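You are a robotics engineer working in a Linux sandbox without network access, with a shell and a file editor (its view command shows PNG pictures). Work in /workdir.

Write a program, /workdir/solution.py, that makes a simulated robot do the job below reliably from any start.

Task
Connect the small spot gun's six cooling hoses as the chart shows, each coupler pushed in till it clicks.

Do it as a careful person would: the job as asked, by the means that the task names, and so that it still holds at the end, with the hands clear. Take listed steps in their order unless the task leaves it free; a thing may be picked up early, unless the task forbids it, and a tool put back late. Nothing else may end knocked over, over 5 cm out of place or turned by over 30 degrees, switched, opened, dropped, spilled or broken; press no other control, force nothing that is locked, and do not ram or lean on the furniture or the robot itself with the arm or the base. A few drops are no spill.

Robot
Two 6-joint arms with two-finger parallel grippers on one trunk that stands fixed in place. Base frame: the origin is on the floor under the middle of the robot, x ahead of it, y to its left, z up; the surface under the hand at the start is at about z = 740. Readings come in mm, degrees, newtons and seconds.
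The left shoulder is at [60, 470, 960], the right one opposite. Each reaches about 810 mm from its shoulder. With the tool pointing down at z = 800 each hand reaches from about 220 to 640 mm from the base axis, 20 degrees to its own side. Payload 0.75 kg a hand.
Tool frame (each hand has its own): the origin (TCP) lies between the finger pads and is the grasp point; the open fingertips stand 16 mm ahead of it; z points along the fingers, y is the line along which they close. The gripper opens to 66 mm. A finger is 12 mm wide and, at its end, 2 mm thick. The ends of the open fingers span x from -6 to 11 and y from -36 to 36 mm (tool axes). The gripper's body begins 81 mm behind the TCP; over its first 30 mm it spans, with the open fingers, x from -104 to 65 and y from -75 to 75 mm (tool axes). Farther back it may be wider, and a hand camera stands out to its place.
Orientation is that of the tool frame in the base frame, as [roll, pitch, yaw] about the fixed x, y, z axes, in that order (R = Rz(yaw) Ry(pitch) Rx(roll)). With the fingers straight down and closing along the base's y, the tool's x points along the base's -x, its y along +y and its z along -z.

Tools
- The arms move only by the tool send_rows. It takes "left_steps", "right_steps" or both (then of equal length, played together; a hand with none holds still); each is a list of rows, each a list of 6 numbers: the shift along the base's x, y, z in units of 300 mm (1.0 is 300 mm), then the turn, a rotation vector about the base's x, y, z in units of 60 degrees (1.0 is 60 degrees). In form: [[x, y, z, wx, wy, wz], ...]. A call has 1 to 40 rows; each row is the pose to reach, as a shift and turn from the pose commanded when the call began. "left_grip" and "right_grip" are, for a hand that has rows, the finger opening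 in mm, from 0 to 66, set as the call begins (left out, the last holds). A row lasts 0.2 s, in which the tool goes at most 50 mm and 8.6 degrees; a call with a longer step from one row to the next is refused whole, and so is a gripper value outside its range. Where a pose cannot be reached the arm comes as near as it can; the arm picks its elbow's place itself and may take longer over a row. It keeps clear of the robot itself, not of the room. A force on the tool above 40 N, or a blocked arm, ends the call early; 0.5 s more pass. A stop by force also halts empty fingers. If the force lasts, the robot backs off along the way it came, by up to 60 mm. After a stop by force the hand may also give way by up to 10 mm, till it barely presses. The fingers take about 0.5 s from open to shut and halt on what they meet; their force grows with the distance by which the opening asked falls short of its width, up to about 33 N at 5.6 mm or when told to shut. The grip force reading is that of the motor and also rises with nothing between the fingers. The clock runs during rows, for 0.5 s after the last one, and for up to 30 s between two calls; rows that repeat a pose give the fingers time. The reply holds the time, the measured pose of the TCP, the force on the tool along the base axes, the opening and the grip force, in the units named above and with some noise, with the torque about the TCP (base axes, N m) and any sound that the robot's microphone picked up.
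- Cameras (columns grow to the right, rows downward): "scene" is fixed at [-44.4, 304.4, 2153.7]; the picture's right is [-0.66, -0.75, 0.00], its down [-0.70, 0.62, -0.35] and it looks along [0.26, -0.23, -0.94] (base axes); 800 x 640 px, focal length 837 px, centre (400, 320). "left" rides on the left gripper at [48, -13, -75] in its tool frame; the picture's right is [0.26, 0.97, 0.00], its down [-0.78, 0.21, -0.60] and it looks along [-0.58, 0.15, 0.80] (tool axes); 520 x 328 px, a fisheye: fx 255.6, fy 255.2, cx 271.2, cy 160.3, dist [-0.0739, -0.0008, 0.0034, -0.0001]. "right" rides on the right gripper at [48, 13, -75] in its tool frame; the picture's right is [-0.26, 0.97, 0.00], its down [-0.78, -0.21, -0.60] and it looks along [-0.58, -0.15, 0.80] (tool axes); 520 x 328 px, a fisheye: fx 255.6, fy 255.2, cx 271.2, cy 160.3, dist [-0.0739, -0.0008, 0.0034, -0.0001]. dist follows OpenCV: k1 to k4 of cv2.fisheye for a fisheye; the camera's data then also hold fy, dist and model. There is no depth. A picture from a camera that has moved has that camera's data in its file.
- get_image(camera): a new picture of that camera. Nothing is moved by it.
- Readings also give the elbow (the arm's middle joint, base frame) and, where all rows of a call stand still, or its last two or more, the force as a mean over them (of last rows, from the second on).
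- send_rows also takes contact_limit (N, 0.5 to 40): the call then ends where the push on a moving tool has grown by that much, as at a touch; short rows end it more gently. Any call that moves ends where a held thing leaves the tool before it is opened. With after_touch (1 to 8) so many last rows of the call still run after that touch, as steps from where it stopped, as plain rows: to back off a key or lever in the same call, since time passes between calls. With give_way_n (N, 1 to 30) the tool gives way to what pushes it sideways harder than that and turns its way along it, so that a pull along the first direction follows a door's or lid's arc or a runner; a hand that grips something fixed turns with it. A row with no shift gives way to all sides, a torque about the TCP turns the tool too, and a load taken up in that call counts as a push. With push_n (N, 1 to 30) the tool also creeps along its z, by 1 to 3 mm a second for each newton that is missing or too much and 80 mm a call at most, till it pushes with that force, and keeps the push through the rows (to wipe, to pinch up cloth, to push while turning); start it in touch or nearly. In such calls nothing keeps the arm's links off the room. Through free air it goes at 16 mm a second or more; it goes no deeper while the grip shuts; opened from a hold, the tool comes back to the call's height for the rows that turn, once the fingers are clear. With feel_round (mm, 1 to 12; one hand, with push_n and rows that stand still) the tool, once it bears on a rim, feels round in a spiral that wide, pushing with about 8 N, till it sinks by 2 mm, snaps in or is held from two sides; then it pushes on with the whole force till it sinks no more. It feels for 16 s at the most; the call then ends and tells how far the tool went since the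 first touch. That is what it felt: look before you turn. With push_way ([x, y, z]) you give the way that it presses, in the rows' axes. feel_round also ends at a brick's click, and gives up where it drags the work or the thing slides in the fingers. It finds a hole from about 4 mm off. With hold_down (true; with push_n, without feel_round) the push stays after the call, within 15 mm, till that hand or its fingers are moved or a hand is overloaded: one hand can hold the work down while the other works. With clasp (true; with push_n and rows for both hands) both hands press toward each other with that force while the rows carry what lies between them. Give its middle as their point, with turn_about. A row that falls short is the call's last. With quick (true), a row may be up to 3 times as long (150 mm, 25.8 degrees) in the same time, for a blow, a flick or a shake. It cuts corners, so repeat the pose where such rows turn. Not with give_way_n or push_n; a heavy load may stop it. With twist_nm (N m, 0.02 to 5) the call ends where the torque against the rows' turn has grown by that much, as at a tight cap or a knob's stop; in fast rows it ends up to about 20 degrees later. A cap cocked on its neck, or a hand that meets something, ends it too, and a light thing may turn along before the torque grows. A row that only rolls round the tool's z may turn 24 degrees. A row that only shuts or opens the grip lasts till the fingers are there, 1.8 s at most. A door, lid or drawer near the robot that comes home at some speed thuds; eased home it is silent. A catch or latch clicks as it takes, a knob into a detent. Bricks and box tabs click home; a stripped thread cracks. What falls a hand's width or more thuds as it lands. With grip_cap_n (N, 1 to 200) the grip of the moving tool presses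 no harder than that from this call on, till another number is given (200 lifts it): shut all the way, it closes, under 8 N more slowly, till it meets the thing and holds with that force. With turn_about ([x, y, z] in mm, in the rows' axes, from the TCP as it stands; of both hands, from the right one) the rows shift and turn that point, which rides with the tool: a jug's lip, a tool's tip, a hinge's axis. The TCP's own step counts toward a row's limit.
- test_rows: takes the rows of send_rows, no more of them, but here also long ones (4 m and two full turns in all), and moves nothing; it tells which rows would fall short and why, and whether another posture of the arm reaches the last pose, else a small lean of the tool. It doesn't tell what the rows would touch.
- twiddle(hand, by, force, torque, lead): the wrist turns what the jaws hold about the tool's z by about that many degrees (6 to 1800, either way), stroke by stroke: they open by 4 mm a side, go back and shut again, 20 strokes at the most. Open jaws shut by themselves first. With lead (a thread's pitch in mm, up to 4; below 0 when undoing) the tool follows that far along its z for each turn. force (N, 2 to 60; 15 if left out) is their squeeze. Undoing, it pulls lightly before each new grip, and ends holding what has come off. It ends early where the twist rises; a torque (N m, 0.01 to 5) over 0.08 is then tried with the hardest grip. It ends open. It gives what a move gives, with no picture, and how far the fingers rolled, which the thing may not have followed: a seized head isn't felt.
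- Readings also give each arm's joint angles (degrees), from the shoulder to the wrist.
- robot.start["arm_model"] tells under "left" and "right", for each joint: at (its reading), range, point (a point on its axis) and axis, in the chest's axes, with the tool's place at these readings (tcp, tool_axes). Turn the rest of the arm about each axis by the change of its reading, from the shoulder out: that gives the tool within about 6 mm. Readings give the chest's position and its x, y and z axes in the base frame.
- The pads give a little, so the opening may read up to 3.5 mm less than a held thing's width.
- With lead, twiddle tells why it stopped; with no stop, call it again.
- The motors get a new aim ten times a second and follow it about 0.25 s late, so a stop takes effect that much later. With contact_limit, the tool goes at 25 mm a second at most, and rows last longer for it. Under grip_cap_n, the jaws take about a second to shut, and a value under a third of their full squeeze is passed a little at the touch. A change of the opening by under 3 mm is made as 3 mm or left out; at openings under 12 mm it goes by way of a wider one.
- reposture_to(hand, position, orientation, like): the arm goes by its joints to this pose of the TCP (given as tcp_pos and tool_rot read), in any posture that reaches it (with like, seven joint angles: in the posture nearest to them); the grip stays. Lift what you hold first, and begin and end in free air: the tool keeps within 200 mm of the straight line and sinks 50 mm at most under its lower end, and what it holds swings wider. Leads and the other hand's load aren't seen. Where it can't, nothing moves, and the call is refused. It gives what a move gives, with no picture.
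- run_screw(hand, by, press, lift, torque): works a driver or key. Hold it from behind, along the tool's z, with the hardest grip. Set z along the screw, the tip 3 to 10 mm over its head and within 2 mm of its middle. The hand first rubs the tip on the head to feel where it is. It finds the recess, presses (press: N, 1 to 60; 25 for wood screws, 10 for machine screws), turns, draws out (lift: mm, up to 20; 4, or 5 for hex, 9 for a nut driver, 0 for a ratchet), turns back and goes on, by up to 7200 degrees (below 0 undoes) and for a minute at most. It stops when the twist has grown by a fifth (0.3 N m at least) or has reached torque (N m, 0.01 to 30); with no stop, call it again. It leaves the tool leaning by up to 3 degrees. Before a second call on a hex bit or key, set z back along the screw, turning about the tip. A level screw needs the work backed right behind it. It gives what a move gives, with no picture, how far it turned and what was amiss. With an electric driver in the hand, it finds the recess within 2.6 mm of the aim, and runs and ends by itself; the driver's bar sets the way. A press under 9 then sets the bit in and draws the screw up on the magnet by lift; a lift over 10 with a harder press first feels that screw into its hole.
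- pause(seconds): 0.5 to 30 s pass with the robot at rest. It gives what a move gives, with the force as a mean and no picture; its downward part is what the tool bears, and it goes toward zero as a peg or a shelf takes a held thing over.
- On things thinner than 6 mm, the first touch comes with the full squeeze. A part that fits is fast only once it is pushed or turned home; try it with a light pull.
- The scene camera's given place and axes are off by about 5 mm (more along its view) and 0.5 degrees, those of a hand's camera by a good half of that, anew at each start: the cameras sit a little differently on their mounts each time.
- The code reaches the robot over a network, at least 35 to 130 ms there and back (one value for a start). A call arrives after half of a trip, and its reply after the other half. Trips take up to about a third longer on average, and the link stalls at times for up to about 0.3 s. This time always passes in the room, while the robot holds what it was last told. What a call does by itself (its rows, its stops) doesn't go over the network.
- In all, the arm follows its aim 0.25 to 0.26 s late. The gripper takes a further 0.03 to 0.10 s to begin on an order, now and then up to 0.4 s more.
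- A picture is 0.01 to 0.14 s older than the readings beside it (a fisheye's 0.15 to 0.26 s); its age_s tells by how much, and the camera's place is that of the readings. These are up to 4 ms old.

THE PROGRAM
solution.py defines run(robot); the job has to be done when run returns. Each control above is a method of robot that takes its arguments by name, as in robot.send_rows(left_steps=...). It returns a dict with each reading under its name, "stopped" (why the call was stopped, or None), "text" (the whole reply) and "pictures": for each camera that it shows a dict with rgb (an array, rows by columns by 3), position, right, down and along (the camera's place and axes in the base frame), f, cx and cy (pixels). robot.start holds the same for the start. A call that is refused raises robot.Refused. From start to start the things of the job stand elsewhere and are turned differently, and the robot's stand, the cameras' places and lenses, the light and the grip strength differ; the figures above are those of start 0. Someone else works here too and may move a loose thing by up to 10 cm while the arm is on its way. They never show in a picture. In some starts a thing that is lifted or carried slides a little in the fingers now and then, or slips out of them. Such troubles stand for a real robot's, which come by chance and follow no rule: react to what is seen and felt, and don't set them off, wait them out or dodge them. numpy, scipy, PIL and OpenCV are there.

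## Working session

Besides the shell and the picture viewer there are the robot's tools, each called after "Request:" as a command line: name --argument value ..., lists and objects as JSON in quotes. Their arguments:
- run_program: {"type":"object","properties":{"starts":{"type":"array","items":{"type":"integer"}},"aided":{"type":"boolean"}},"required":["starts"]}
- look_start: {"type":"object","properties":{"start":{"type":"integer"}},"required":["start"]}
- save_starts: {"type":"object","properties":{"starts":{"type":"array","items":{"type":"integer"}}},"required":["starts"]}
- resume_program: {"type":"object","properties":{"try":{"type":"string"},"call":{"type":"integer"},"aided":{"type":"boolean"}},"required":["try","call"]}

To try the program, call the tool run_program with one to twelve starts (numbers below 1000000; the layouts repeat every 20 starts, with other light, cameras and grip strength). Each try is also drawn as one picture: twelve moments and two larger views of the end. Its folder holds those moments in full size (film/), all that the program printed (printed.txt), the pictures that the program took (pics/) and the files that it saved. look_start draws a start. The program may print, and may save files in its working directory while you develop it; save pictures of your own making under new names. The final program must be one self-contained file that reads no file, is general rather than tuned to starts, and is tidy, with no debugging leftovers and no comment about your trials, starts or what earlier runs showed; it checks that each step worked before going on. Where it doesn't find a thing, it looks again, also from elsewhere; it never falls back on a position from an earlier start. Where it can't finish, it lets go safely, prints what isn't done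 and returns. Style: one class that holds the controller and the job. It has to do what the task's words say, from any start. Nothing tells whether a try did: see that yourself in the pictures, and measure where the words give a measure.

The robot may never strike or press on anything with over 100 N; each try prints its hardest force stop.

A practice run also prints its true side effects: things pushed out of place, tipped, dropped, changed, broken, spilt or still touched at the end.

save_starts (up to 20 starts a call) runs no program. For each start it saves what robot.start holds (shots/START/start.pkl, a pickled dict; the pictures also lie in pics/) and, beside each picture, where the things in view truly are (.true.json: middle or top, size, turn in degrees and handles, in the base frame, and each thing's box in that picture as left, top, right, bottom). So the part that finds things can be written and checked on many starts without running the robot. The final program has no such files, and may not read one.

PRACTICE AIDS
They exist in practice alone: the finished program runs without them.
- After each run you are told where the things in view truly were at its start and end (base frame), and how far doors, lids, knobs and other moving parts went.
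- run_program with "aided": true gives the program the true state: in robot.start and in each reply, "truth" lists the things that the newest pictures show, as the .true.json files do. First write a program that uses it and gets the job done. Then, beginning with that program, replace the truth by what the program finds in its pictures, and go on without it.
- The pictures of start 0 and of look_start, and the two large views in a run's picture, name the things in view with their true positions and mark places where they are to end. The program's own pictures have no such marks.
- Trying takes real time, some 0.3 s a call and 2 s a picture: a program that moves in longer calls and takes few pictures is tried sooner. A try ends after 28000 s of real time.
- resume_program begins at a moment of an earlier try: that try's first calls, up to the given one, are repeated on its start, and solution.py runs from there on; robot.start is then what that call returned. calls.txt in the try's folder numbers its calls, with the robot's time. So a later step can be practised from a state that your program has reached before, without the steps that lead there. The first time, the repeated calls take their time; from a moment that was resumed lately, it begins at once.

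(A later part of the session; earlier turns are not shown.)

```bash
cd /workdir && sed -n 780,1240p main.py
```

```text
def fit_thing(pic, guess, colour, on_hose, doubt):
    """Pose of a coupler or of a stretch of hose, and the share of its outline that is seen."""
    edges_from = hose_edges if on_hose else coupler_edges
    thing, support = fit(pic, guess, lambda T: edges_from(apply(inv(T), pic['position']), colour), doubt)
    return thing, support.mean()


def seek_thing(pic, guess, colour, on_hose, doubt):
    """As fit_thing, but what isn't well seen is sought higher up: a hose may arch, a coupler may stand on its nose."""
    centre, axes, sight = guess[:3, 3], guess[:3, :3], pic['position'] - guess[:3, 3]
    thing, share = fit_thing(pic, guess, colour, on_hose, doubt)
    if on_hose:
        guesses, doubt = pose(centre + np.outer((3, 13, 25, 38), sight / sight[2]), axes), [.1, 4, 5, .01, 8, 8]
    else:
        guesses, doubt = pose([centre + 7 * EZ], turn(22 * np.cross(EZ, axes[:, 0])) @ axes), [5, 4, 5, .01, 7, 7]
    for higher in guesses:
        if share < .7:
            high, high_share = fit_thing(pic, higher, colour, on_hose, doubt)
            if high_share > share + .15 * on_hose and high[2, 3] > centre[2] - 1:
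                thing, share = high, high_share
    return thing, share


def fit_socket(pic, guess, name, plugged, coupler, doubt, scales=(1,)):
    """Pose of a socket, seen past the held coupler (if any), and the number of edge points that bear it out.

    It is sought once for each scale of the doubt, and the best fit counts.
    """
    edges = socket_edges(name, plugged, 170)

    def outline(T):
        shown = in_picture(pic, pixels(pic, apply(T, edges.points)))
        if coupler is not None:
            points = apply(inv(coupler) @ T, edges.points)
            shown &= coupler_surface(apply(inv(coupler), pic['position']), points, 1) == NOTHING
        return Edges(*(part[shown] for part in edges))

    fits = (fit(pic, guess, outline, np.multiply(scale, doubt)) for scale in scales)
    return max(((socket, support.sum()) for socket, support in fits), key=itemgetter(1))


class HoseFitter:
    """Controls the arms and does the job."""

    def __init__(self, robot):
        self.robot, self.reading = robot, robot.start
        chest = np.array(robot.start['chest position'])
        self.shoulder = {hand: chest + robot.start['arm_model'][hand]['point'][1] for hand in HANDS}
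        eye = np.array(robot.start['pictures']['scene']['position'])
        self.parking = {hand: parking_pose(self.shoulder[hand], eye) for hand in HANDS}
        self.command = {hand: self.read_pose(hand) for hand in HANDS}
        self.side = {hand: np.zeros(6) for hand in HANDS}  # where each joint stands in its dead band, -1 to 1
        self.skew = {hand: pose() for hand in HANDS}  # from the tool's axes as they are read to the true ones
        self.camera_shift = {hand: np.zeros(3) for hand in HANDS}  # in the tool's frame
        self.offset = {hand: np.zeros(3) for hand in HANDS}  # from the scene camera's frame to the hand's
        self.gun_offset, self.gun_skew = {}, {}  # offset and skew as last seen at the sockets
        self.gun = self.scene = None
        self.hoses, self.plugged, self.clicked = [], [], set()
        self.snapped = False
        self.failures, self.shifts = [], 0  # since the last coupler went in
        self.rng = np.random.default_rng(0)

    # Moving

    def read_pose(self, hand):
        angles = self.reading[hand + '_tool_rot']
        return pose(self.reading[hand + '_tcp_pos'], Rot.from_euler('xyz', angles, degrees=True).as_matrix())

    def tool(self, hand):
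        return self.read_pose(hand) @ self.skew[hand]

    def joints(self, hand, tool):
        return joints_at(self.shoulder[hand], tool @ inv(self.skew[hand]))

    def sag(self, hand):
        """How far each joint's command lies ahead of the joint, friction apart."""
        lead = joints_at(self.shoulder[hand], self.command[hand]) - self.joints(hand, self.tool(hand))
        return wrap(lead) - self.side[hand] * DEAD_BAND

    def send(self, hand, poses, opening=None, **options):
        """Commands the poses as rows; tells whether they all ran."""
        if opening is not None:
            options[hand + '_grip'] = opening
        for first in range(0, len(poses), 40):
            rows, origin = poses[first:first + 40], self.command[hand]
            steps = np.hstack([(rows - origin)[:, :3, 3] / 300, rotvec(rows @ inv(origin)) / 60])
            try:
                self.reading = self.robot.send_rows(**{hand + '_steps': steps.tolist()}, **options)
            except self.robot.Refused:
                print('REFUSED', __import__('sys').exc_info()[1])  #D
                return False
            self.command[hand] = rows[-1]
            self.snapped |= 'snap' in self.reading['text']
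            DEBUG_SEND(self, hand)  #D
            if self.reading['stopped'] or 'out of reach' in self.reading['text']:
                self.command[hand], self.side[hand] = self.read_pose(hand), np.zeros(6)
                return False
        return True

    def go(self, hand, *poses, opening=None, gain=1, stride=28, sag=None):
        """Moves the tool through the poses, leading each joint across the dead band of its friction.

        The joints' present sag is allowed for, and so a push is kept up, unless their sag in free air is given.
        """
        start = previous = self.joints(hand, self.tool(hand))
        side, sag, aims = self.side[hand], self.sag(hand) if sag is None else sag, []
        for q in self.joints(hand, route(self.shoulder[hand], [self.tool(hand), *poses], stride)):
            side = side + (np.sign(q - previous) - side) * np.minimum(abs(q - previous) / .1, 1)
            kept = np.exp(-(abs(q - start).max() / 30) ** 2)
            aims.append(start + gain * (q - start) + kept * sag + side * DEAD_BAND)
            previous = q
        self.side[hand] = side
        settling = aims[-1:] * (2 if len(aims) > 3 else 1)
        return self.send(hand, tool_at(self.shoulder[hand], np.array(aims + settling)), opening)

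    def grip(self, hand, opening, **options):
        self.send(hand, np.array([self.command[hand]] * 2), opening, **options)
        return self.reading[hand + '_width']

    def press(self, hand, tool, held, sag, force):
        """Aims at that pose of the tool and pushes with that force along the axis of the held coupler."""
        shoulder, coupler, q = self.shoulder[hand], tool @ inv(held), self.joints(hand, tool)
        nudged = tool_at(shoulder, q + .01 * np.eye(6)) @ self.skew[hand] @ inv(held)
        levers = (inv(coupler) @ nudged)[:, 0, 3] / np.radians(.01) / 1000
        self.side[hand] = np.sign(force) * np.tanh((self.joints(hand, coupler @ pose(3 * EX) @ held) - q) / .1)
        goal = tool_at(shoulder, q + sag + self.side[hand] * DEAD_BAND + np.degrees(force * levers / STIFFNESS))
        return self.send(hand, np.array([*route(shoulder, [self.command[hand], goal], 48 if force else 12), goal]))

    def park(self, hand):
        """Withdraws the hand. If a hose holds it back, it goes down again, opens wider and turns out of the hose."""
        low = self.tool(hand)
        for twist in (0, 25, -25, 0):
            if self.go(hand, raised(self.tool(hand), TRAVEL_Z), self.parking[hand]):
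                break
            self.go(hand, low, pose(low[:3, 3], turn(twist * EZ) @ low[:3, :3]), opening=LOOK_OPENING)

    def let_go(self, hand):
        self.grip(hand, GRASP_OPENING - 1)
        self.go(hand, self.tool(hand) @ pose(-40 * EZ), stride=15)

    # Looking

    def picture(self, camera):
        pic = self.robot.get_image(camera=camera)['pictures'][camera]
        if camera not in HANDS:
            return carried(pic, pose())
        return carried(pic, self.tool(camera) @ pose(self.camera_shift[camera]) @ inv(self.read_pose(camera)))

    def overview(self, camera):
        """A picture of the table and the gun, by the scene camera or from a hand that is held high."""
        if camera not in HANDS:
            return self.picture(camera)
        side = np.sign(self.shoulder[camera][1])
        self.go(camera, level_pose([225, 120 * side, 1110], -15 * side) @ holding(4), opening=14)
        self.grip(camera, 14)
        pic = self.picture(camera)
        self.park(camera)
        return pic

    def true_up(self, hand, name, socket):
        """Turns the tool's axes so that a socket that the hand has seen is square with the gun; returns that socket."""
        tool = self.tool(hand)
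        fix = pose(tool[:3, 3], self.gun[:3, :3] @ socket[:3, :3].T) @ pose(-tool[:3, 3])
        self.skew[hand] = self.gun_skew[hand] = inv(self.read_pose(hand)) @ fix @ tool
        self.gun_offset[hand] = (fix @ socket - socket_pose(self.gun, name))[:3, 3]
        return fix @ socket

    def locate_gun(self):
        """Seeks the gun with the scene camera, and then with the hands' cameras; tells whether it was found."""
        for camera in ('scene', 'scene', *HANDS):
            gun, score = find_gun(self.overview(camera))
            print('gun', gun[:3, 3], bearing(gun[:3, 0]), score)  #D
            if score > .4:
                self.gun = gun
                return True
        return False

    def calibrate(self, hand):
        """Finds the camera's true place by the fingertips, seen against several backgrounds, and then the gun."""
        frames = []
        for name, least_share in zip('B1A' if hand == 'left' else 'CD6', (.8, .7, .55)):
            socket = socket_pose(self.gun, name)
            for back, up, tilt in ((190, 130, 0), (160, 85, 0), (95, 110, 20), (95, 35, 20)):
                self.go(hand, socket @ pose([-back, 0, up]) @ holding(tilt), opening=66)
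                self.grip(hand, 66)
                pic, tool = self.picture(hand), self.tool(hand)
                frames.append(pic['rgb'])
            edges = finger_edges(self.reading[hand + '_width'])
            silhouette = dict(pic, rgb=np.maximum.reduce(frames))
            fingers, support = fit(silhouette, tool, lambda _: edges, [2.5, 2.5, 3.5, .01, .01, .01])
            print(hand, 'fingers', apply(inv(tool), fingers[:3, 3]), support.mean().round(2))  #D
            if support.mean() < least_share:
                continue
            self.camera_shift[hand] -= apply(inv(tool), fingers[:3, 3])
            pic['position'] += (tool - fingers)[:3, 3]
            found, count = max((fit_socket(pic, guess, name, self.plugged, None, [8, 8, 7, 3, 2, 4])
                                for guess in socket @ pose(lattice((-14, 2), span(32, 16), [0]))), key=itemgetter(1))
            print(hand, 'socket', (found - socket)[:3, 3], rotvec(found), count.round())  #D
            if count > 70:
                self.true_up(hand, name, found)
                self.offset[hand] = self.gun_offset[hand]
                return True
        return False

    def trace(self):
        """The hoses in the latest overview. A free end that may be another hose's counts as unseen."""
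        found = []
        for colour in CHART:
            readings = trace_hoses(self.scene, colour, self.gun, self.plugged, self.hoses)
            least, hoses = readings[0]
            for hose in hoses:
                seat, end = hose.ends
                rivals = [other for cost, others in readings if cost < least + 6 for other in others
                          if seat.socket and other.ends[0].socket == seat.socket]
                if any(norm(other.shape[-1] - hose.shape[-1]) > 15 for other in rivals):
                    end = end._replace(score=0)
                found.append(hose._replace(ends=[seat, end]))
            DEBUG_READINGS(found, colour, readings)  #D
        return found

    def survey(self):
        """Checks the sockets and finds the hoses with the scene camera."""
        self.scene = self.overview('scene')
        blank_gun(self.scene, self.gun)
        self.plugged = [name for name in self.plugged if occupied(self.scene, self.gun, name)]
        self.clicked &= set(self.plugged)
        self.hoses = self.trace()

    def look_again(self, hand):
        """Seeks the unfinished hoses from elsewhere, with that hand's camera."""
        self.skew[hand] = self.gun_skew[hand]
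        pic = self.overview(hand)
        gun, score = find_gun(pic)
        print('  lookout', hand, (gun - self.gun)[:3, 3], round(score, 2))  #D
        self.scene = carried(pic, self.gun @ inv(gun) if score > .35 else pose(-self.gun_offset[hand]))
        blank_gun(self.scene, self.gun)
        finished = [hose for hose in self.hoses if seats(hose) in map(set, PAIRS)]
        self.hoses = finished + [hose for hose in self.trace() if not any(seats(hose) & seats(f) for f in finished)]

    # Planning

    def posture(self, hand, tools):
        """The joint angles that will bring the tool to these poses."""
        return joints_at(self.shoulder[hand], tools @ inv(self.gun_skew[hand]))

    def clearances(self, tools):
        """How clear the gripper stays of the gun and its couplers, and of the deck, on its way to these poses."""
        hover = hovering(tools)
        points = np.concatenate([gripper_points(tools, GRASP_OPENING), gripper_points(hover, LOOK_OPENING),
                                 gripper_points(pose(35 * EZ) @ hover, LOOK_OPENING)], -2)
        couplers = [((-55, 0), (SOCKET_Y[name] - 8, SOCKET_Y[name] + 8), (-8, 8)) for name in self.plugged]
        return (box_distance(apply(inv(self.gun), points), GUN_BOXES + couplers).min(-1),
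                box_distance(abs(points + np.mean(list(self.offset.values()), 0)), DECK_BOXES).min(-1))

    def pick_costs(self, tools, crowd):
        """What it costs each hand to come down to these poses."""
        gun, deck = self.clearances(tools)
        costs = excess(12, gun) + 10 * excess(2, gun) + .6 * excess(10, deck) + 10 * excess(0, deck)
        fingers = gripper_points(tools, GRASP_OPENING - 3)[..., :45, :]
        gaps = crowd.query(fingers, distance_upper_bound=10)[0].reshape(costs.shape + (5, 9)).min(-1)
        costs = costs + np.minimum(excess(9, gaps) / 6, 1) @ [16, 7, 3, 3, 3]
        high = raised(hovering(tools), TRAVEL_Z)
        costs = np.stack([costs + np.maximum(strain(self.posture(hand, tools)), strain(self.posture(hand, high)))
                          for hand in HANDS], -1)
        return costs + self.misgivings(tools[..., :2, 3] + FINGER_TIP[2] * tools[..., :2, 2])

    def misgivings(self, places):
        """What it costs each hand to try again where a plan has failed."""
        costs = np.zeros(places.shape[:-1] + (len(HANDS),))
        for hand, place in self.failures:
            costs[norm(places - place[:2], axis=-1) < 24] += [22 if other == hand else 12 for other in HANDS]
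        return costs

    def grip_costs(self, grips):
        """Upright grips are preferred; after failures, chance varies the choice."""
        tilts, leans, _ = np.transpose(grips)
        return .1 * abs(tilts - 20) + .01 * leans ** 2 + self.rng.random(len(grips)) * 4 * min(len(self.failures), 3)

    def approach(self, name, roll):
        """Poses of a coupler above and before its socket, and pressed home."""
        places = [[-TIP - 24, 0, CARRY_Z - SOCKET_Z], [-TIP - 24, 0, 14], [SEATED + 8, 0, 0]]
        return socket_pose(self.gun, name) @ pose(places) @ rolled(roll)

    def arrival(self, hand, name, tilt):
        """Cost and roll of a hand's best way to work at a socket; rolling toward its shoulder lengthens its reach."""
        outward = 1 if hand == 'left' else -1
        hemmed = any(SOCKET_Y[other] - SOCKET_Y[name] == 36 * outward for other in self.plugged)
        rolls = np.array([0, 8, 16] + [24] * (not hemmed)) * -outward
        q = self.posture(hand, np.array([self.approach(name, roll) for roll in rolls]) @ holding(tilt))
        costs = strain(q).max(1) + .3 * excess(52, q[:, -1, 2]) + (.3 if hemmed else .12) * abs(rolls)
        return costs.min(), rolls[costs.argmin()]

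    def plug_costs(self, couplers, yaws, name, grips, crowd):
        """What it costs to plug lying couplers into a socket, by coupler, grip and hand; yaws are their windings."""
        tools = taking(couplers, grips)
        coiled = np.stack([abs(tool_yaw(self.shoulder[hand], tools) - yaws[..., None]) > 180 for hand in HANDS], -1)
        arrivals = [[self.arrival(hand, name, grip[0])[0] for hand in HANDS] for grip in grips]
        return self.pick_costs(tools, crowd) + 45 * coiled + self.grip_costs(grips)[:, None] + arrivals

    def outlook(self, shapes, seat, name, crowd):
        """How hard the last end of each foreseen shape will be to plug, allowing for errors of foresight."""
        errors = np.array([[14, 14, 10], [-14, 14, -10], [14, -14, -10], [-14, -14, 10]])
        yaws = winding(shapes, seat, name)[:, None] + errors[:, 2]
        couplers = level_pose(shapes[:, None, -1] + errors * [1, 1, 0], yaws)
        costs = self.plug_costs(couplers, yaws, name, [(20, lean, 0) for lean in (0, -18, 18)], crowd)
        return 25 * np.log1p(costs.min((2, 3)) / 25).mean(1)

    def overhang(self, shapes, margin):
        """How far these shapes come within that margin of the table's edges, or of the end of the room on the right."""
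        x, y, _ = np.moveaxis(apply(inv(self.gun), shapes), -1, 0)
        return sum(excess(margin, room.min(-1)) for room in (x - TABLE_EDGE_X, TABLE_EDGE_Y - y, y - ROOM_END_Y))

    def hangs(self, hose):
        """Whether a hose's last end has gone over an edge."""
        return self.overhang(hose.shape[-5:], 0) > 5 + 20 * bool(hose.ends[1].score)

    def burial(self, shapes, pairs, allowed):
        """By how much more than is allowed each point lies within the loops between these pairs of sockets."""
        points = apply(inv(self.gun), shapes)
        return reduce(np.maximum, (loop_depth(pair, points) - allowed for pair in pairs), 0 * points[..., 0])

    def others(self, hose):
        return [other for other in self.hoses if (other.shape[LINKS // 2] != hose.shape[LINKS // 2]).any()]

    def sweeping(self, hose, shapes):
        """How far a hose, in taking these shapes, bulges toward the near edge where it might roll a loose one off."""
        loose = np.vstack([np.empty((0, 3))] + [other.shape for other in self.others(hose) if not seats(other)])
        before, after = (apply(inv(self.gun), line)[..., 0] - TABLE_EDGE_X for line in (hose.shape, shapes))
        return (excess(np.minimum(before - 10, 55), after) * (KDTree(loose).query(shapes)[0] < 60)).max(-1)

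    def disorder(self, shapes, error=0):
        """Cost of shapes, foreseen with that error, that near an edge, bend sharply or end among finished loops."""
        finished = [pair for pair in PAIRS if set(pair) <= set(self.plugged)]
        risk = .3 * self.overhang(shapes, 20 + error) + 3 * self.overhang(shapes[:, [0, -1]], 12 + error)
        return (np.minimum(risk, 150) + 15 * excess((np.radians(np.diff(link_yaws(shapes))) ** 2).sum(1), 1)
                + .6 * np.minimum(self.burial(shapes[:, -1], finished, -15), 70))

    def grasp(self, hand, hose, thing, on_hose, grip, crowd, height=CARRY_Z):
        """How to take a thing, draw it clear of the gun and of a hose that covers its tip, and lift it."""
        covered = not on_hose and crowd.query(apply(thing, [18 * EX, TIP * EX]))[0].min() < 9
        x, back = apply(inv(self.gun), thing[:3, 3])[0], pose(-35 * covered * EX)
        leaning = thing @ rolled(grip[1])
        way_out = [leaning @ pose(10 * EZ), pose(-excess(x, -45) * EX + 12 * EZ) @ leaning @ back,
                   raised(pose(-excess(x, -70) * EX) @ thing @ back, height)]
        return Grasp(hand, hose.colour, leaning, on_hose, holding(*grip, on_hose), np.array(way_out), None, crowd)

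    def refuge(self, grasp):
        """The motion that brings a hemmed-in coupler to a place nearby where the fingers can get at it."""
        level = level_pose(grasp.thing[:3, 3], bearing(grasp.thing[:3, 0]))
        steps = lattice(span(16, 16), np.r_[-64:-15:4, 16:65:4], [0])
        moves = level @ level_pose(steps, steps[:, 1] / 6) @ inv(level)
        bodies = (moves[:, None] @ level @ pose(lattice((-14, -4, 6), [0], [0])))[..., :3, 3]
        paths = np.linspace(level[:3, 3], bodies[:, 1], 6)[1:] + HOP * EZ
        room, headroom = grasp.crowd.query(bodies)[0].min(1), grasp.crowd.query(paths)[0].min(0)
        picks = self.pick_costs(moves @ grasp.thing @ grasp.held, grasp.crowd)[:, HANDS.index(grasp.hand)]
        costs = (2 * excess(27, room) + excess(18, headroom) + .2 * norm(steps, axis=1) + .5 * picks
                 + self.overhang(bodies, 35))
        print('   refuge', steps[costs.argmin()], room[costs.argmin()].round(), headroom[costs.argmin()].round(), costs.min().round())  #D
        return moves[costs.argmin()]

    def sequel(self, hose, name, crowd):
        """What it costs later on to begin a loose hose with its last end in that socket.

        That should leave the other end easy to plug, and should rather pull the hose than push it into a heap.
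        """
        (other, end), yaw = hose.ends, winding(hose.shape, None, name)
        out = self.grasp(None, hose, end.pose, False, PLUG_GRIPS[0], crowd).way_out[-1]
        places = [end.pose, out, *socket_pose(self.gun, name) @ pose([(SEATED - 38) * EX, SEATED * EX])]
        ways = np.array([[[*T[:2, 3], spin]] for T, spin in zip(places, (0, 0, -yaw, -yaw))])
        shapes = dragged(hose, [LINKS], ways, False)
        return (min(self.outlook(shapes[:, ::-1], name, PARTNER[name], crowd)[0], 25)
                + self.disorder(shapes[:, ::-1])[0] + self.sweeping(hose, shapes)[0]
                + .5 * excess(290, norm((places[-1] - other.pose)[:2, 3])) + 25 * (not other.score))

    def plug_plans(self, hose, name, crowd):
        """Plans that plug a hose's last end into that socket, the cheapest first."""
        other, end = hose.ends
        costs = self.plug_costs(end.pose, np.array(winding(hose.shape, other.socket, name)), name, PLUG_GRIPS, crowd)
        costs += 150 * excess(.6, end.score) + 4 * excess(hose.doubt, 22)
        for g, h in zip(*ranked(costs)):
            grasp = self.grasp(HANDS[h], hose, end.pose, False, PLUG_GRIPS[g], crowd)
            yield Plan(costs[g, h], grasp, name, self.arrival(HANDS[h], name, PLUG_GRIPS[g][0])[1])

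    def moving_costs(self, tools, goals, turns, crowd):
        """What it costs each hand to go from these poses of the tool to the goals, making these turns."""
        spins = np.stack([tool_yaw(at, goals) - tool_yaw(at, tools) for at in self.shoulder.values()], -1)
        return .5 * self.pick_costs(goals, crowd) + 200 * (abs(spins - turns[..., None]) > 90)

    def clearing_plans(self, hose, others, crowd):
        """Plans that draw a loose hose's last end toward the robot, out of the way of the loops to come."""
        other, end = hose.ends
        spots = apply(self.gun, lattice(np.arange(-240, -180, 10), np.arange(-510, 301, 15), [LYING_Z - SOCKET_Z]))
        side, away = np.sign((end.pose - other.pose)[1, 3]), spots - other.pose[:3, 3]
        pulls = norm(away, axis=1) * np.sign(side * away[:, 1]) - HOSE_LENGTH - 2 * STUB
        spots, away, pulls = (values[abs(pulls - 70) < 85] for values in (spots, away, pulls))
        if not len(spots):
            return
        yaws = (bearing(away) + 90 * side) / 2
        turns = wrap(yaws - bearing(end.pose[:3, 0]))[:, None]
        ways = np.array([np.tile(end.pose[:3, 3] * [1, 1, 0], (len(spots), 1)), np.hstack([spots[:, :2], turns])])
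        shapes = dragged(hose, [LINKS] * len(spots), ways, True)
        before, after = (self.burial(line, PAIRS, 15).mean(-1) for line in (hose.shape, shapes))
        beside = sum((KDTree(resample(near.shape, 100)).query(shapes)[0] < 14).sum(1)
                     * (2 if near.colour == hose.colour else 1) for near in others)
        results = (1.5 * after + 200 * (after > .85 * before) + .5 * beside + .05 * abs(pulls - 15)
                   + self.disorder(shapes) + self.sweeping(hose, shapes))
        tools = taking(end.pose, SHIFT_GRIPS)
        goals = level_pose(spots, yaws)[:, None] @ [holding(tilt, 0, flip) for tilt, _, flip in SHIFT_GRIPS]
        costs = (self.pick_costs(tools, crowd) + self.grip_costs(SHIFT_GRIPS)[:, None] + 150 * excess(.6, end.score)
                 + 2 * self.moving_costs(tools, goals, turns, crowd) + results[:, None, None])
        for i, g, h in zip(*ranked(costs)):
            grasp = self.grasp(HANDS[h], hose, end.pose, False, SHIFT_GRIPS[g], crowd)
            yield Plan(costs[i, g, h], grasp, None, level_pose(spots[i], yaws[i]))

    def handholds(self, hose, crowd):
        """Where a hose can be taken: nodes, their poses, the tool's poses by grip, and costs by grip and hand."""
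        end = hose.ends[1]
        things = np.array([*level_pose(hose.shape[2:-2], bearing(hose.shape[3:-1] - hose.shape[1:-3])), end.pose])
        tools = np.array([*taking(things[:-1], SHIFT_GRIPS, True), taking(end.pose, SHIFT_GRIPS)])
        unsure = 200 * ((self.overhang(things[:, None, :3, 3], 0) > 3) | (things[:, 2, 3] > LYING_Z + 2))
        unsure[-1] += 60 * (end.score < .4)
        costs = self.pick_costs(tools, crowd) + self.grip_costs(SHIFT_GRIPS)[:, None] + unsure[:, None, None]
        return np.r_[2:LINKS - 1, LINKS], things, tools, costs

    def shift_plans(self, hose, name, crowd, trials=1200):
        """Plans that take a hose somewhere and lay it so that its last end can be plugged, the cheapest first.

        Held between its ends, it is dragged low, so that they don't spring away.
        """
        seat, end = hose.ends[0].socket, hose.ends[1]
        nodes, things, tools, picks = self.handholds(hose, crowd)
        odds = np.exp((picks.min() - picks) / 8 + (picks.min(1, keepdims=True) - picks) / 3)
        odds[-1] *= 4
        p, g, h = np.unravel_index(self.rng.choice(odds.size, trials, p=odds.ravel() / odds.sum()), odds.shape)

        start, moves, on_hose = things[p, :3, 3], self.rng.normal(size=(trials, 3)) * [70, 80, 30], nodes[p] < LINKS
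        goal, root = start + moves * [1, 1, 0], hose.shape[0]
        moves[:, 2] += wrap(bearing(goal - root) - bearing(start - root)) * (1 + bool(seat))
        goals = level_pose(goal, bearing(things[p, :3, 0]) + moves[:, 2])
        laying = goals @ np.array([holding(tilt, 0, flip) for tilt, _, flip in SHIFT_GRIPS])[g]
        heights = np.where(on_hose, DRAG_Z, CARRY_Z)
        paths = np.linspace(start, goal, 8) * [1, 1, 0] + heights[:, None] * EZ
        taut = excess(norm(goal - root, axis=1), nodes[p] * HOSE_LENGTH / LINKS) * bool(seat)
        costs = (picks[p, g, h] + self.moving_costs(tools[p, g], laying, moves[:, 2], crowd)[np.arange(trials), h]
                 + 2 * taut + 40 * (crowd.query(paths)[0].min(0) < 14) + .03 * norm(moves, axis=1))

        good = np.argsort(costs)[:trials // 2]
        start, near_gun = start[good] * [1, 1, 0], excess(apply(inv(self.gun), start[good])[:, :1], -70)
        shapes = dragged(hose, nodes[p[good]], np.array([start, start - near_gun * EX, start + moves[good]]), True)
        moved = norm(shapes[:, -1] - hose.shape[-1], axis=1)
        costs = (costs[good] + self.outlook(shapes, seat, name, crowd) + self.disorder(shapes, 35 * on_hose[good])
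                 + self.sweeping(hose, shapes) + .02 * moved + excess(50, moved) * (.3 + 2 * excess(.6, end.score)))
        for i, cost in zip(good[np.argsort(costs)], np.sort(costs)[:20]):
            grasp = self.grasp(HANDS[h[i]], hose, things[p[i]], on_hose[i], SHIFT_GRIPS[g[i]], crowd, heights[i])
            yield Plan(cost, grasp, None, goals[i])

    def extraction(self, hand, hose):
        """Cost and grasp of pulling out a hose's first end and lifting it."""
        end = hose.ends[0]
        cost, roll = self.arrival(hand, end.socket, 20)
        way_out = self.approach(end.socket, roll)[1::-1]
```

```bash
cd /workdir && sed -n 1240,1661p main.py
```

```text
        way_out = self.approach(end.socket, roll)[1::-1]
        grasp = Grasp(hand, hose.colour, end.pose @ rolled(roll), False, holding(20), way_out, end.socket, None)
        return cost + self.misgivings(end.pose[:2, 3])[HANDS.index(hand)], grasp

    def unplug_plans(self, hose, crowd):
        """Plans that pull out a hose's first end and lay it down.

        It is laid so far off that a free second end is drawn along, or to its own side of a seated one, where it
        won't spring away.
        """
        end, other = hose.ends
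        spots = apply(self.gun, lattice(np.arange(-230, -100, 40), np.arange(-480, 301, 30), [LYING_Z - SOCKET_Z]))
        away, side = (spots - other.pose[:3, 3])[:, :2], np.sign((end.pose - other.pose)[1, 3])
        if other.socket:
            goals, misses = level_pose(spots, 70 * side), 2 * norm(away - (-125, 295 * side), axis=1)
        else:
            goals, misses = level_pose(spots, bearing(away).clip(-50, 50)), abs(norm(away, axis=1) - 1.25 * HOSE_LENGTH)
        chance = self.rng.random((len(spots), len(HANDS)))
        layings = self.pick_costs(goals @ holding(20), crowd) + .15 * misses[:, None] + 8 * chance
        efforts, grasps = zip(*(self.extraction(hand, hose) for hand in HANDS))
        costs = .5 * layings + efforts + 20 * bool(other.score)
        for g, h in zip(*ranked(costs)):
            yield Plan(costs[g, h], grasps[h], None, goals[g])

    def hoist_plans(self, hose, crowd):
        """Plans that bring a seated hose back from the table's edge.

        It is pulled out, raised till it hangs from the hand, and laid along the table from that hand's side.
        """
        spots, sides = lattice((-185, -170), np.arange(-260, 61, 20), [LYING_Z - SOCKET_Z]), np.array([1, -1])
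        goals = self.gun @ level_pose(np.repeat(spots[:, None], 2, 1), -99 * sides)
        far_ends = (goals @ pose(-(HOSE_LENGTH + 2 * STUB) * EX))[..., None, :3, 3]
        efforts, grasps = zip(*(self.extraction(hand, hose) for hand in HANDS))
        layings = self.pick_costs(goals @ holding(20), crowd).diagonal(0, 1, 2)
        costs = .5 * layings + self.overhang(far_ends, 90) + efforts
        top = socket_pose(self.gun, hose.ends[0].socket) @ pose([-70, 0, 390], axes_along(0, 45))
        for g, h in zip(*ranked(costs, 40)):
            arc = [goals[g, h] @ pose([-back, 0, up], axes_along(0, pitch))
                   for back, up, pitch in ((420, 490, 30), (150, 370, 25), (0, CARRY_Z - LYING_Z, 0))]
            grasp = grasps[h]._replace(way_out=np.array([*grasps[h].way_out, top, *arc]))
            yield Plan(costs[g, h], grasp, None, goals[g, h])

    def feasible(self, plan):
        """Whether the arm can follow the whole way, and takes hold and lets go clear of the gun and the deck."""
        grasp = plan.grasp
        tool = grasp.thing @ grasp.held
        if plan.socket:
            onward = self.approach(plan.socket, plan.goal)
        else:
            onward = [raised(plan.goal, grasp.way_out[-1, 2, 3]), plan.goal]
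        way = [self.parking[grasp.hand], raised(hovering(tool), TRAVEL_Z), hovering(tool), tool,
               *np.concatenate([grasp.way_out, onward]) @ grasp.held]
        q = self.posture(grasp.hand, route(self.shoulder[grasp.hand], way))
        on_table = np.array([tool] * (not grasp.seat) + way[-1:] * (not plan.socket))
        return (((JOINT_RANGE[0] < q) & (q < JOINT_RANGE[1])).all() and abs(np.diff(q, axis=0)).max() < 40
                and np.min(self.clearances(on_table)) > 0)

    def loose_choices(self, hose, others, crowd):
        """What can be done with a hose that sits in no socket.

        Hoses on top and near the gun go first, and no end should be lifted from under another hose. No loop should
        be made over a loose hose: that one is cleared away. A hose that lies at an edge is fetched back at once; if
        it hangs over, it is plugged, as it might fall if it were laid down.
        """
        loose = [other for other in others if not other.ends[1].socket]
        burden = 45 * sum(covers(self.scene, other, hose) for other in loose)
        from_gun = -apply(inv(self.gun), hose.shape)[:, 0]
        delay = np.interp(from_gun, (0, 45, 130, 300), (0, 100, 170, 205)).mean() + burden
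        hanging = self.hangs(hose) or self.hangs(reverse(hose))
        for way in (hose, reverse(hose)):
            pinned = 100 * sum(covers(self.scene, other, way._replace(shape=way.shape[-6:])) for other in loose)
            for pair in CHART[hose.colour]:
                if not set(pair) & set(self.plugged):
                    name = pair[int(way.shape[-1, 1] < way.shape[0, 1])]
                    harm = sum(min(15 * self.burial(other.shape, [pair], 30).max(), 400) for other in loose)
                    fixed = self.sequel(way, name, crowd) + (0 if hanging else delay + harm + pinned)
                    yield fixed, self.plug_plans(way, name, crowd)
                    if not hanging:
                        yield fixed + 45 + 8 * self.shifts, self.shift_plans(way, name, crowd)
            if (self.overhang(way.shape[-1:], 14) or self.overhang(way.shape[LINKS // 2:], 7)) and not hanging:
                name = CHART[hose.colour][1][int(way.shape[-1, 1] < way.shape[0, 1])]
                yield -160 + 40 * (self.shifts + len(self.failures)), self.shift_plans(way, name, crowd)
            if self.burial(way.shape[-8:], self.missing(), 48).any() and not hanging:
                yield 260 + burden + pinned + 15 * self.shifts, self.clearing_plans(way, others, crowd)

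    def choices(self, hose):
        """What can be done with a hose, as pairs of a fixed cost and plans that are only made when they are asked for.

        A mistake is undone first. Next comes a hose that is half done; it is taken out again if it makes no headway.
        """
        others = self.others(hose)
        crowd, (seat, last) = crowd_of(others), (end.socket for end in hose.ends)
        undoing = self.hoist_plans if not last and self.overhang(hose.shape, 12) > 0 else self.unplug_plans
        faulty = [way for way in (hose, reverse(hose))
                  if way.ends[0].socket and (astray(way, self.plugged) or way.ends[0].socket not in self.clicked)]
        if faulty:
            yield from ((-300, undoing(way, crowd)) for way in faulty)
        elif not seat:
            yield from self.loose_choices(hose, others, crowd)
        elif not last and self.hangs(hose):
            yield -100, undoing(hose, crowd)
        elif not last:
            yield -100, self.plug_plans(hose, PARTNER[seat], crowd)
            yield -80 + 8 * self.shifts, self.shift_plans(hose, PARTNER[seat], crowd)
            yield 30 - 12 * (self.shifts + len(self.failures)), undoing(hose, crowd)
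        elif hose.doubt > 28 and any(COLOUR[pair[0]] == hose.colour for pair in self.missing()):
            yield 1500 - hose.doubt, self.unplug_plans(hose, crowd)

    def best_plan(self):
        """The cheapest feasible plan for any hose, or None."""
        best = None
        for fixed, plans in sorted((choice for hose in self.hoses for choice in self.choices(hose)), key=itemgetter(0)):
            if best is None or fixed < best.cost:
                plan = next(filter(self.feasible, plans), None)
                DEBUG_OPTION(self, fixed, plans, plan)  #D
                if plan and (best is None or fixed + plan.cost < best.cost):
                    best = plan._replace(cost=fixed + plan.cost)
        return best

    def missing(self):
        """The chart's pairs of sockets that no hose is seen to join with both couplers clicked in."""
        joined = [seats(hose) & self.clicked for hose in self.hoses]
        return [pair for pair in PAIRS if set(pair) not in joined]

    # Handling

    def descend(self, hand, tool, stages=((0, None), (0, None))):
        """Comes down to that pose by stages of height and opening; tells how far it fell short."""
        for height, opening in stages:
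            free = self.go(hand, tool @ pose(-height * EZ), opening=opening, stride=10)
            miss = apply(inv(tool), self.tool(hand)[:3, 3])
            print('   at', miss, self.reading[hand + '_ft_force'])  #D
            if not free or not height and miss[2] > -1.2 or self.reading[hand + '_ft_force'][2] > 18:
                break
        return -miss[2]

    def take(self, hand, tool, on_hose):
        """Comes down on a thing, narrowing the fingers so that they slip in beside it; tells how far it fell short."""
        return self.descend(hand, tool, ((7, None), (2, 14 if on_hose else 21), (0, None), (0, None)))

    def come_over(self, hand, tool, sag):
        """Lifts the fingers off whatever they bear on, and brings them just over that pose."""
        self.go(hand, self.tool(hand) @ pose(-12 * EZ), opening=GRASP_OPENING, sag=sag)
        self.go(hand, tool @ pose(-18 * EZ), stride=12)

    def make_room(self, grasp, coupler, sag):
        """Moves a coupler away from the hoses that touch it, by its thin nose or neck; returns its new pose."""
        hand, move, hop = grasp.hand, self.refuge(grasp), pose(HOP * EZ)
        for along, opening in sorted(THIN_HOLDS, key=lambda hold: -grasp.crowd.query(apply(grasp.thing, hold[0] * EX))[0]):
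            tool = coupler @ pose(along * EX) @ grasp.held
            self.come_over(hand, tool, sag)
            short = self.descend(hand, tool, ((17, opening), (9, None), (3.5, None), (3, None)))
            print('   room', along, [round(grasp.crowd.query(apply(grasp.thing, x * EX))[0]) for x, _ in THIN_HOLDS], round(short, 1))  #D
            DEBUG_SHOT(self, hand)  #D
            if short < 6 and 5 < self.grip(hand, 0, grip_cap_n=200) < 12:
                print('   thin width', self.reading[hand + '_width'])  #D
                self.go(hand, hop @ tool, hop @ move @ tool, stride=10, sag=sag)
                print('   carried', self.reading[hand + '_width'])  #D
                DEBUG_SHOT(self, hand)  #D
                self.descend(hand, move @ tool, ((9, None), (4, None)))
                self.grip(hand, GRASP_OPENING)
                return move @ coupler
        return coupler

    def spot(self, grasp):
        """Goes over the thing till it lies between the fingers; returns its pose as the hand sees it, or None."""
        hand, centre, axes = grasp.hand, grasp.thing[:3, 3], grasp.thing[:3, :3]
        self.skew[hand], offset = pose(rotation=turn(rotvec(self.gun_skew[hand]) * EZ)), self.offset[hand]
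        for height in (TRAVEL_Z, 0):
            hover = hovering(pose(offset) @ grasp.thing @ grasp.held)
            if not self.go(hand, raised(hover, height), hover, opening=LOOK_OPENING):
                return None
            pic = self.picture(hand)
            offset, match = register(self.scene, pic, centre, self.offset[hand])
            print('  aside', apply(inv(self.tool(hand)), centre + offset)[1].round(1), round(match, 2))  #D
            if abs(apply(inv(self.tool(hand)), centre + offset)[1]) < 9:
                break
        doubt = [.1, 3, 3, .01, 1, 8] if grasp.on_hose else [4, 3, 5, .01, 3, 5]
        thing, share = seek_thing(pic, pose(centre + offset, axes), grasp.colour, grasp.on_hose, doubt)
        clear = np.min(self.clearances(np.array([pose(centre, thing[:3, :3]) @ grasp.held]))) > -5
        print('  hover: reg', offset, round(match, 2), 'fit', thing[:3, 3] - centre, rotvec(inv(grasp.thing) @ thing), 'clear' if clear else 'TIGHT', round(share, 2))  #D
        return thing if share > .35 and match + .3 * share > .57 and clear else None

    def pick(self, grasp, firmly):
        """Takes hold of a lying thing and lifts it; tells whether it is held."""
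        hand, on_hose, thing = grasp.hand, grasp.on_hose, self.spot(grasp)
        if thing is None:
            return False
        self.go(hand, thing @ grasp.held @ pose(-20 * EZ), opening=GRASP_OPENING, stride=15)
        doubt = [.1, 2, 3, .01, 1, 4] if on_hose else [2, 2, 3, .01, 2, 3]
        thing, share = (seek_thing if on_hose else fit_thing)(self.picture(hand), thing, grasp.colour, on_hose, doubt)
        print('  near: fit', (thing - grasp.thing)[:3, 3], rotvec(inv(grasp.thing) @ thing), round(share, 2))  #D
        if share < .35:
            return False
        surprise = (thing - grasp.thing)[:3, 3] - self.offset[hand]
        self.offset[hand] = self.offset[hand] + surprise / 2 * (surprise[2] < 10)
        deeper, sag = np.clip(surprise[2] - 8, 0, 5) * on_hose, self.sag(hand)
        short = self.take(hand, thing @ grasp.held @ pose(deeper * EZ), on_hose)
        if 4 < short < 13 and not on_hose:
            thing = self.make_room(grasp, thing, sag)
            self.come_over(hand, thing @ grasp.held, sag)
            guess = thing  #D
            thing, share = fit_thing(self.picture(hand), thing, grasp.colour, False, [5, 5, 3, .01, 3, 6])
            print('   anew', (inv(guess) @ thing)[:3, 3], rotvec(inv(guess) @ thing), round(share, 2))  #D
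            if share < .35:
                return False
            short = self.take(hand, thing @ grasp.held, False)
        if short > 4 and firmly:
            return False
        self.grip(hand, 0, grip_cap_n=15 if on_hose else 200)
        print('  width', self.reading[hand + '_width'], self.reading[hand + '_finger_force'])  #D
        if self.holds(grasp):
            shift = pose((self.tool(hand) - grasp.thing @ grasp.held)[:3, 3])
            self.go(hand, *shift @ grasp.way_out @ grasp.held, stride=15)
        return self.holds(grasp)

    def holds(self, grasp):
        """Whether the fingers stand as far apart as that thing is thick."""
        low, high = (3.5, 8.5) if grasp.on_hose else (12.5, 18.5)
        return low < self.reading[grasp.hand + '_width'] < high

    def lay_down(self, grasp, goal):
        """Lowers the held thing at the goal. If it can't get there, it goes down a little nearer the gun than it is."""
        hand, goal = grasp.hand, pose(self.offset[grasp.hand] + 6 * EZ) @ goal
        for height, stride, tries in ((grasp.way_out[-1, 2, 3], 20, 1), (goal[2, 3] + 12, 15, 4), (0, 8, 1)):
            for _ in range(tries):
                if self.go(hand, raised(goal, height) @ grasp.held, stride=stride):
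                    break
                goal[:2, 3] = (self.tool(hand) @ inv(grasp.held))[:2, 3] + (15, 0)

    def sight(self, grasp, name, held, doubt):
        """The tool's pose in the held coupler's frame, or None if coupler or socket aren't seen as they should be."""
        hand = grasp.hand
        pic, tool = self.picture(hand), self.tool(hand)
        play = np.array([3, 1, 3, .01, 5, 2]) * min(doubt / 3, 1)
        coupler, share = fit_thing(pic, tool @ inv(held), grasp.colour, False, play)
        errors, scales = [doubt] * 3 + [doubt / 4] * 3, (.6, 1, 1.4) if doubt > 3 else (1,)
        socket, count = fit_socket(pic, self.socket(hand, name), name, self.plugged, coupler, errors, scales)
        slip = grasp.held @ inv(tool) @ coupler
        print('  sight: slip', slip[:3, 3], rotvec(slip), round(share, 2), 'socket', (socket - socket_pose(self.gun, name))[:3, 3], rotvec(socket), round(count), 'tip', apply(inv(socket) @ coupler, TIP * EX))  #D
        firm = self.holds(grasp) and abs(slip[0, 3]) < 6 and abs(slip[2, 3]) < 5 and norm(rotvec(slip)) < 14
        if not firm or share < .35 or count < 25:
            return None
        self.true_up(hand, name, socket)
        return inv(coupler) @ tool

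    def socket(self, hand, name):
        """A socket's pose as this hand finds it."""
        return pose(self.gun_offset[hand]) @ socket_pose(self.gun, name)

    def aim(self, hand, name, held, tip):
        """The tool's pose that lines the coupler up with the socket, its tip at that place of the socket's frame."""
        socket, axes = self.socket(hand, name), (self.tool(hand) @ inv(held))[:3, :3]
        lined_up = turn(np.degrees(np.cross(axes[:, 0], socket[:3, 0]))) @ axes
        return pose(apply(socket, tip - TIP * EX), lined_up) @ held

    def tip(self, hand, name, held):
        """Where the held coupler's tip is in the socket's frame."""
        return apply(inv(self.socket(hand, name)) @ self.tool(hand) @ inv(held), TIP * EX)

    def push_in(self, hand, name, held, aside=(0, 0, 0)):
        """Feeds the coupler into the bore in small steps, then pushes till it clicks; tells how deep its tip is."""
        tip = partial(self.tip, hand, name, held)

        def ahead(step):
            return self.aim(hand, name, held, (tip()[0] + step) * EX + aside)

        for _ in range(12):
            if tip()[0] < 0:
                self.go(hand, ahead(3), gain=.85)
                print('   tip', tip(), self.reading[hand + '_ft_force'])  #D
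        sag = self.sag(hand)
        for force, least_depth in PUSHES:
            if self.snapped or not least_depth < tip()[0] < 24:
                break
            if not self.press(hand, ahead(2.5), held, sag, force):
                sag = np.zeros(6)
            print('   press', force, tip(), self.reading[hand + '_ft_force'], 'STOP' * bool(self.reading['stopped']), 'SNAP' * self.snapped)  #D
        self.press(hand, self.tool(hand), held, sag, 0)
        return tip()[0]

    def take_seated(self, grasp, name, roll):
        """Takes hold of a coupler that sits in a socket; tells whether one is seen there."""
        hand = grasp.hand
        guess = self.socket(hand, name) @ pose((SEATED - 2) * EX) @ rolled(roll)
        self.go(hand, guess @ grasp.held @ pose(-30 * EZ), stride=12)
        coupler, share = fit_thing(self.picture(hand), guess, grasp.colour, False, [4, 3, 3, .01, 3, 3])
        print('  lodged', (inv(guess) @ coupler)[:3, 3], round(share, 2))  #D
        if share > .35:
            self.take(hand, coupler @ grasp.held, False)
            self.grip(hand, 0, grip_cap_n=200)
            print('  width', self.reading[hand + '_width'], self.reading[hand + '_finger_force'])  #D
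        return share > .35

    def push_home(self, grasp, name, roll):
        """Takes fresh holds of a coupler that sticks in its socket and pushes again; tells if it is still there."""
        grasp = grasp._replace(held=holding(20))
        for _ in range(3):
            self.let_go(grasp.hand)
            if not self.take_seated(grasp, name, roll):
                return False
            held = self.sight(grasp, name, grasp.held, 3)
            if held is not None:
                self.push_in(grasp.hand, name, held)
            if self.snapped:
                break
        return True

    def unplug(self, grasp):
        """Pulls a coupler out of its socket and lifts it; tells whether it is held."""
        hand, name, roll = grasp.hand, grasp.seat, rotvec(inv(self.gun) @ grasp.thing)[0]
        self.skew[hand] = self.gun_skew[hand]
        hover = hovering(pose(self.gun_offset[hand]) @ grasp.thing @ grasp.held)
        if not self.go(hand, raised(hover, TRAVEL_Z), hover, opening=GRASP_OPENING):
            return False
        pic, guess = self.picture(hand), self.socket(hand, name)
        socket, count = fit_socket(pic, guess, name, self.plugged, None, [6, 6, 6, 1.5, 1.5, 1.5], (.6, 1, 1.4))
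        print('  seat', (socket - guess)[:3, 3], rotvec(socket), round(count))  #D
        if count < 25:
            return False
        self.true_up(hand, name, socket)
        if not (self.take_seated(grasp, name, roll) and self.holds(grasp)):
            return False
        held, tip = grasp.held, partial(self.tip, hand, name, grasp.held)
        sag, start = self.sag(hand), tip()[0]
        for force in PULLS:
            if not self.press(hand, self.aim(hand, name, held, (tip()[0] - 2.5) * EX), held, sag, -force):
                sag = np.zeros(6)
            print('   pull', force, tip(), self.reading[hand + '_ft_force'], self.reading[hand + '_width'], 'STOP' * bool(self.reading['stopped']))  #D
            if tip()[0] < start - 12:
                break
        self.press(hand, self.tool(hand), held, sag, 0)
        if not self.holds(grasp) or tip()[0] > start - 10:
            return False
        self.clicked.discard(name)
        self.go(hand, self.aim(hand, name, held, -14 * EX), *pose(self.gun_offset[hand]) @ grasp.way_out @ grasp.held,
                stride=15)
        return self.holds(grasp)

    def plug(self, grasp, name, roll):
        """Carries the held coupler to its socket and pushes it in; tells whether it sits there."""
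        hand, self.snapped = grasp.hand, False
        self.skew[hand] = self.gun_skew[hand]
        self.go(hand, *pose(self.gun_offset[hand]) @ self.approach(name, roll)[:2] @ grasp.held, stride=20)
        held = self.sight(grasp, name, grasp.held, 6) if self.holds(grasp) else None
        for aside in ([0, 0, 0], [0, 0, 0], [0, 0, 0], [0, 0, 1.2], [0, 1.2, 0], [0, -1.2, 0], [0, 0, -1.2]):
            if held is None:
                break
            for gap in (19, 14):
                self.go(hand, self.aim(hand, name, held, -gap * EX), stride=12)
            held = self.sight(grasp, name, held, 2)
            if held is not None:
                depth = self.push_in(hand, name, held, aside)
                if self.snapped or depth > 8:
                    return self.snapped or self.push_home(grasp, name, roll)
                for gap in (8, 24):
                    self.go(hand, self.aim(hand, name, held, -gap * EX), stride=6)
                held = self.sight(grasp, name, held, 4)
        return False

    def carry_out(self, plan):
        """Tells whether the plan worked."""
        grasp, name = plan.grasp, plan.socket
        if not (self.unplug(grasp) if grasp.seat else self.pick(grasp, firmly=bool(name))):
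            return False
        if not name:
            self.lay_down(grasp, plan.goal)
            self.shifts, self.failures = (0, []) if grasp.seat else (self.shifts + 1, self.failures)
            return True
        if self.plug(grasp, name, plan.goal):
            self.plugged.append(name)
            self.clicked |= {name} if self.snapped else set()
            self.shifts, self.failures = 0, []
            return True
        if self.holds(grasp):
            self.go(grasp.hand, self.approach(name, plan.goal)[0] @ grasp.held, grasp.way_out[-1] @ grasp.held)
            self.lay_down(grasp, pose(-12 * EZ) @ grasp.way_out[1])
        return False

    def attempt(self, plan):
        """Makes a move and withdraws the hand. What it saw of the gun on the way is only trusted if the move worked."""
        hand = plan.grasp.hand
        trusted = self.gun_offset[hand], self.gun_skew[hand]
        if not self.carry_out(plan):
            self.failures.append((hand, plan.grasp.thing[:3, 3]))
            self.gun_offset[hand], self.gun_skew[hand] = trusted
            print('  FAILED')  #D
        self.let_go(hand)
        self.park(hand)

    def run(self):
        """Looks, plans and makes one move at a time, till all hoses are seen to be in or nothing more can be done."""
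        for hand in HANDS:
            self.park(hand)
        if not self.locate_gun():
            print('Nothing is connected: the gun was not found.')
            return
        for hand in HANDS:
            ready = self.calibrate(hand)
            self.park(hand)
            if not ready:
                print(f'Nothing is connected: the {hand} hand did not see the sockets.')
                return
        self.survey()
        lookouts, idle = itertools.cycle(HANDS), 0
        for _ in range(100):
            if not self.missing() or idle > 5:
                break
            plan = self.best_plan()
            DEBUG_PLAN(self, plan)  #D
            if plan:
                self.attempt(plan)
            self.survey()
            idle = 0 if plan else idle + 1
            if idle % 3:
                self.look_again(next(lookouts))
        left = ', '.join('-'.join(sorted(pair)) for pair in self.missing())
        print('Not connected: ' + left if left else 'All six hoses are connected.')


def run(robot):
    HoseFitter(robot).run()
```

```bash
cd /workdir && ls runs/059_start234 | head -30; cat runs/059_start234/dbg.txt | cut -c1-200 | tail -60; cat build.py; cat t70.py
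```

```text
calls.txt
dbg.txt
f01_001.jpg
f01_002.jpg
f01_005.jpg
film
film.png
g01_003.jpg
g01_004.jpg
log.pkl
pics
printed.txt
solution.py
state01.pkl
state02.pkl
top01.jpg
top02.jpg
  blue [-88, -72, -68, -53] [['3', 'E', 16], ['C', ((228, 208), 0.77), 8], [((242, 286), 0.85), ((215, -214), 0.81), 8]]
  red [-124, -54, -34, 4] [['B', '4', 9], ['F', '6', 14], ['D', '5', 20]]
    option -100 plug_ [228. 208.] 20 left blue (228,208) yaw 97 end tilt 20 lean 20 -> 2 0
== 1 t=711 real=7 -80 left blue (228,208) yaw 97 end tilt 20 lean 20 -> 2 0
  aside -7.8 0.96
  hover: reg [ 3.8 -3.5 -4.9] 0.96 fit [ 1.2 -3.7 -6.7] [ 0.  -3.1 -0.3] clear 0.66
  near: fit [-1.2 -5.  -7.3] [ 0.  -4.2 -1.6] 0.59
   at [-1.4 -1.3 -9.3] [3.1, -0.7, 13.0]
   at [-1.2 -1.7 -8.7] [7.4, -1.8, 20.1]
   refuge [  0. -40.   0.] 28.0 32.0 8.0
   at [ -0.5  -0.5 -17.2] [3.2, -2.4, 4.1]
   at [-0.9 -0.2 -8.2] [3.6, -3.2, 4.3]
   at [ 0.4  0.4 -3.8] [4.2, -4.7, 5.0]
   at [ 0.1  1.3 -2.2] [-5.7, 5.9, 5.2]
   room 27 [16, 9] 2.2
   thin width 7.8
   carried 7.8
   at [-0.6 -0.1 -7.7] [-9.0, 10.0, 3.6]
   at [ 0.4 -1.4 -5.9] [3.7, -1.8, 3.8]
   anew [-8.6 -1.1  2.1] [ 0.  -5.4 -5.6] 0.75
   at [ 0.6 -1.1 -6.9] [-7.7, 13.1, 3.5]
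   at [ 1.1 -1.5 -4.9] [7.7, -12.7, -3.8]
   at [ 0.9 -1.2 -4.7] [14.0, -17.8, 9.2]
   at [ 0.2 -0.1 -4.2] [10.2, -13.7, 10.7]
  FAILED
  blue [-90, -73, -72, -69] [['3', 'E', 14], ['C', ((266, 208), 0.87), 7], [((240, 286), 0.82), ((214, -214), 0.82), 7]]
  red [-121, -50, -32, 5] [['B', '4', 9], ['F', '6', 15], ['D', '5', 23]]
    option -100 plug_ [266. 208.] 1 left blue (266,208) yaw 82 end tilt 20 lean 10 -> 2 0
== 2 t=757 real=71 -99 left blue (266,208) yaw 82 end tilt 20 lean 10 -> 2 0
import sys,re,pickle,zlib,base64
# build.py final | build.py CYCLES [FORCED [RUN/start/cycle]]
s=open('/workdir/main.py').read()
if sys.argv[1]=='final':
    s=''.join(l for l in s.splitlines(True) if not l.rstrip().endswith('#D'))
else:
    R='None'
    if len(sys.argv)>3:
        run,st,c=sys.argv[3].split('/'); d='/workdir/runs/%s_start%s'%(run,st); S=pickle.load(open(d+'/state%02d.pkl'%int(c),'rb'))
        R=repr(base64.b64encode(zlib.compress(pickle.dumps(dict(state=S['state'],hoses=S['hoses'])))).decode()); print('t =',S['t'])
        L=open(d+'/calls.txt').read().splitlines()
        print([l[:70] for l in L if any(abs(float(x)-S['t'])<.6 for x in re.findall(r'\d+\.\d+',l)[:1])])
    s+=open('/workdir/debug_tail.py').read().replace('LIMIT',sys.argv[1]).replace('FORCED',(sys.argv[2:] or ['0'])[0]).replace('RESUMED',R)
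open('/workdir/solution.py','w').write(s)
import glob,re,sys,collections
rows=[]
for f in sorted(glob.glob('runs/0[3-5]*/dbg.txt')):
    run=f.split('/')[1]
    if int(run[:3])<31: continue
    txt=open(f).read()
    for m in re.finditer(r'^== (\d+) t=(\d+) real=\d+ (.*?)\n(.*?)(?=^== |\Z)',txt,re.S|re.M):
        head,body=m.group(3),m.group(4)
        if ' end ' not in head or 'near: fit' not in body: continue
        body=body.split('\n  blue')[0]
        pre=body.split('sight')[0]
        ats=[[float(x) for x in a.split()] for a in re.findall(r'at \[(.*?)\]',pre)]
        first=[[float(x) for x in a.split()] for a in re.findall(r'at \[(.*?)\]',pre.split('room')[0])]
        rooms=re.findall(r'room (-?\d+) \[.*?\] (-?[\d.]+)',pre)
        w=re.findall(r'width ([\d.]+)',pre)
        ok='FAILED' not in body
        plug=not '~' in head
        rows.append((run,int(m.group(1)),head,ats,rooms,w,ok,plug))
print(len(rows),'coupler picks')
c=collections.Counter()
for run,n,head,ats,rooms,w,ok,plug in rows:
    if not ats: c['noat']+=1; continue
    kind='room' if rooms else 'short' if ats[-1][2]<-4 else 'down'
    wd=float(w[0]) if w else None
    res='ok' if ok else 'nogrip' if wd is None else 'wide' if wd>18.5 else 'narrow' if wd<12.5 else 'later'
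    c[kind,res]+=1
    if kind!='down' and run[:3] in sys.argv[1:]: print(run,n,head[:70],[round(a[2],1) for a in ats],rooms,w,res)
for k in sorted(c,key=str): print(k,c[k])
```

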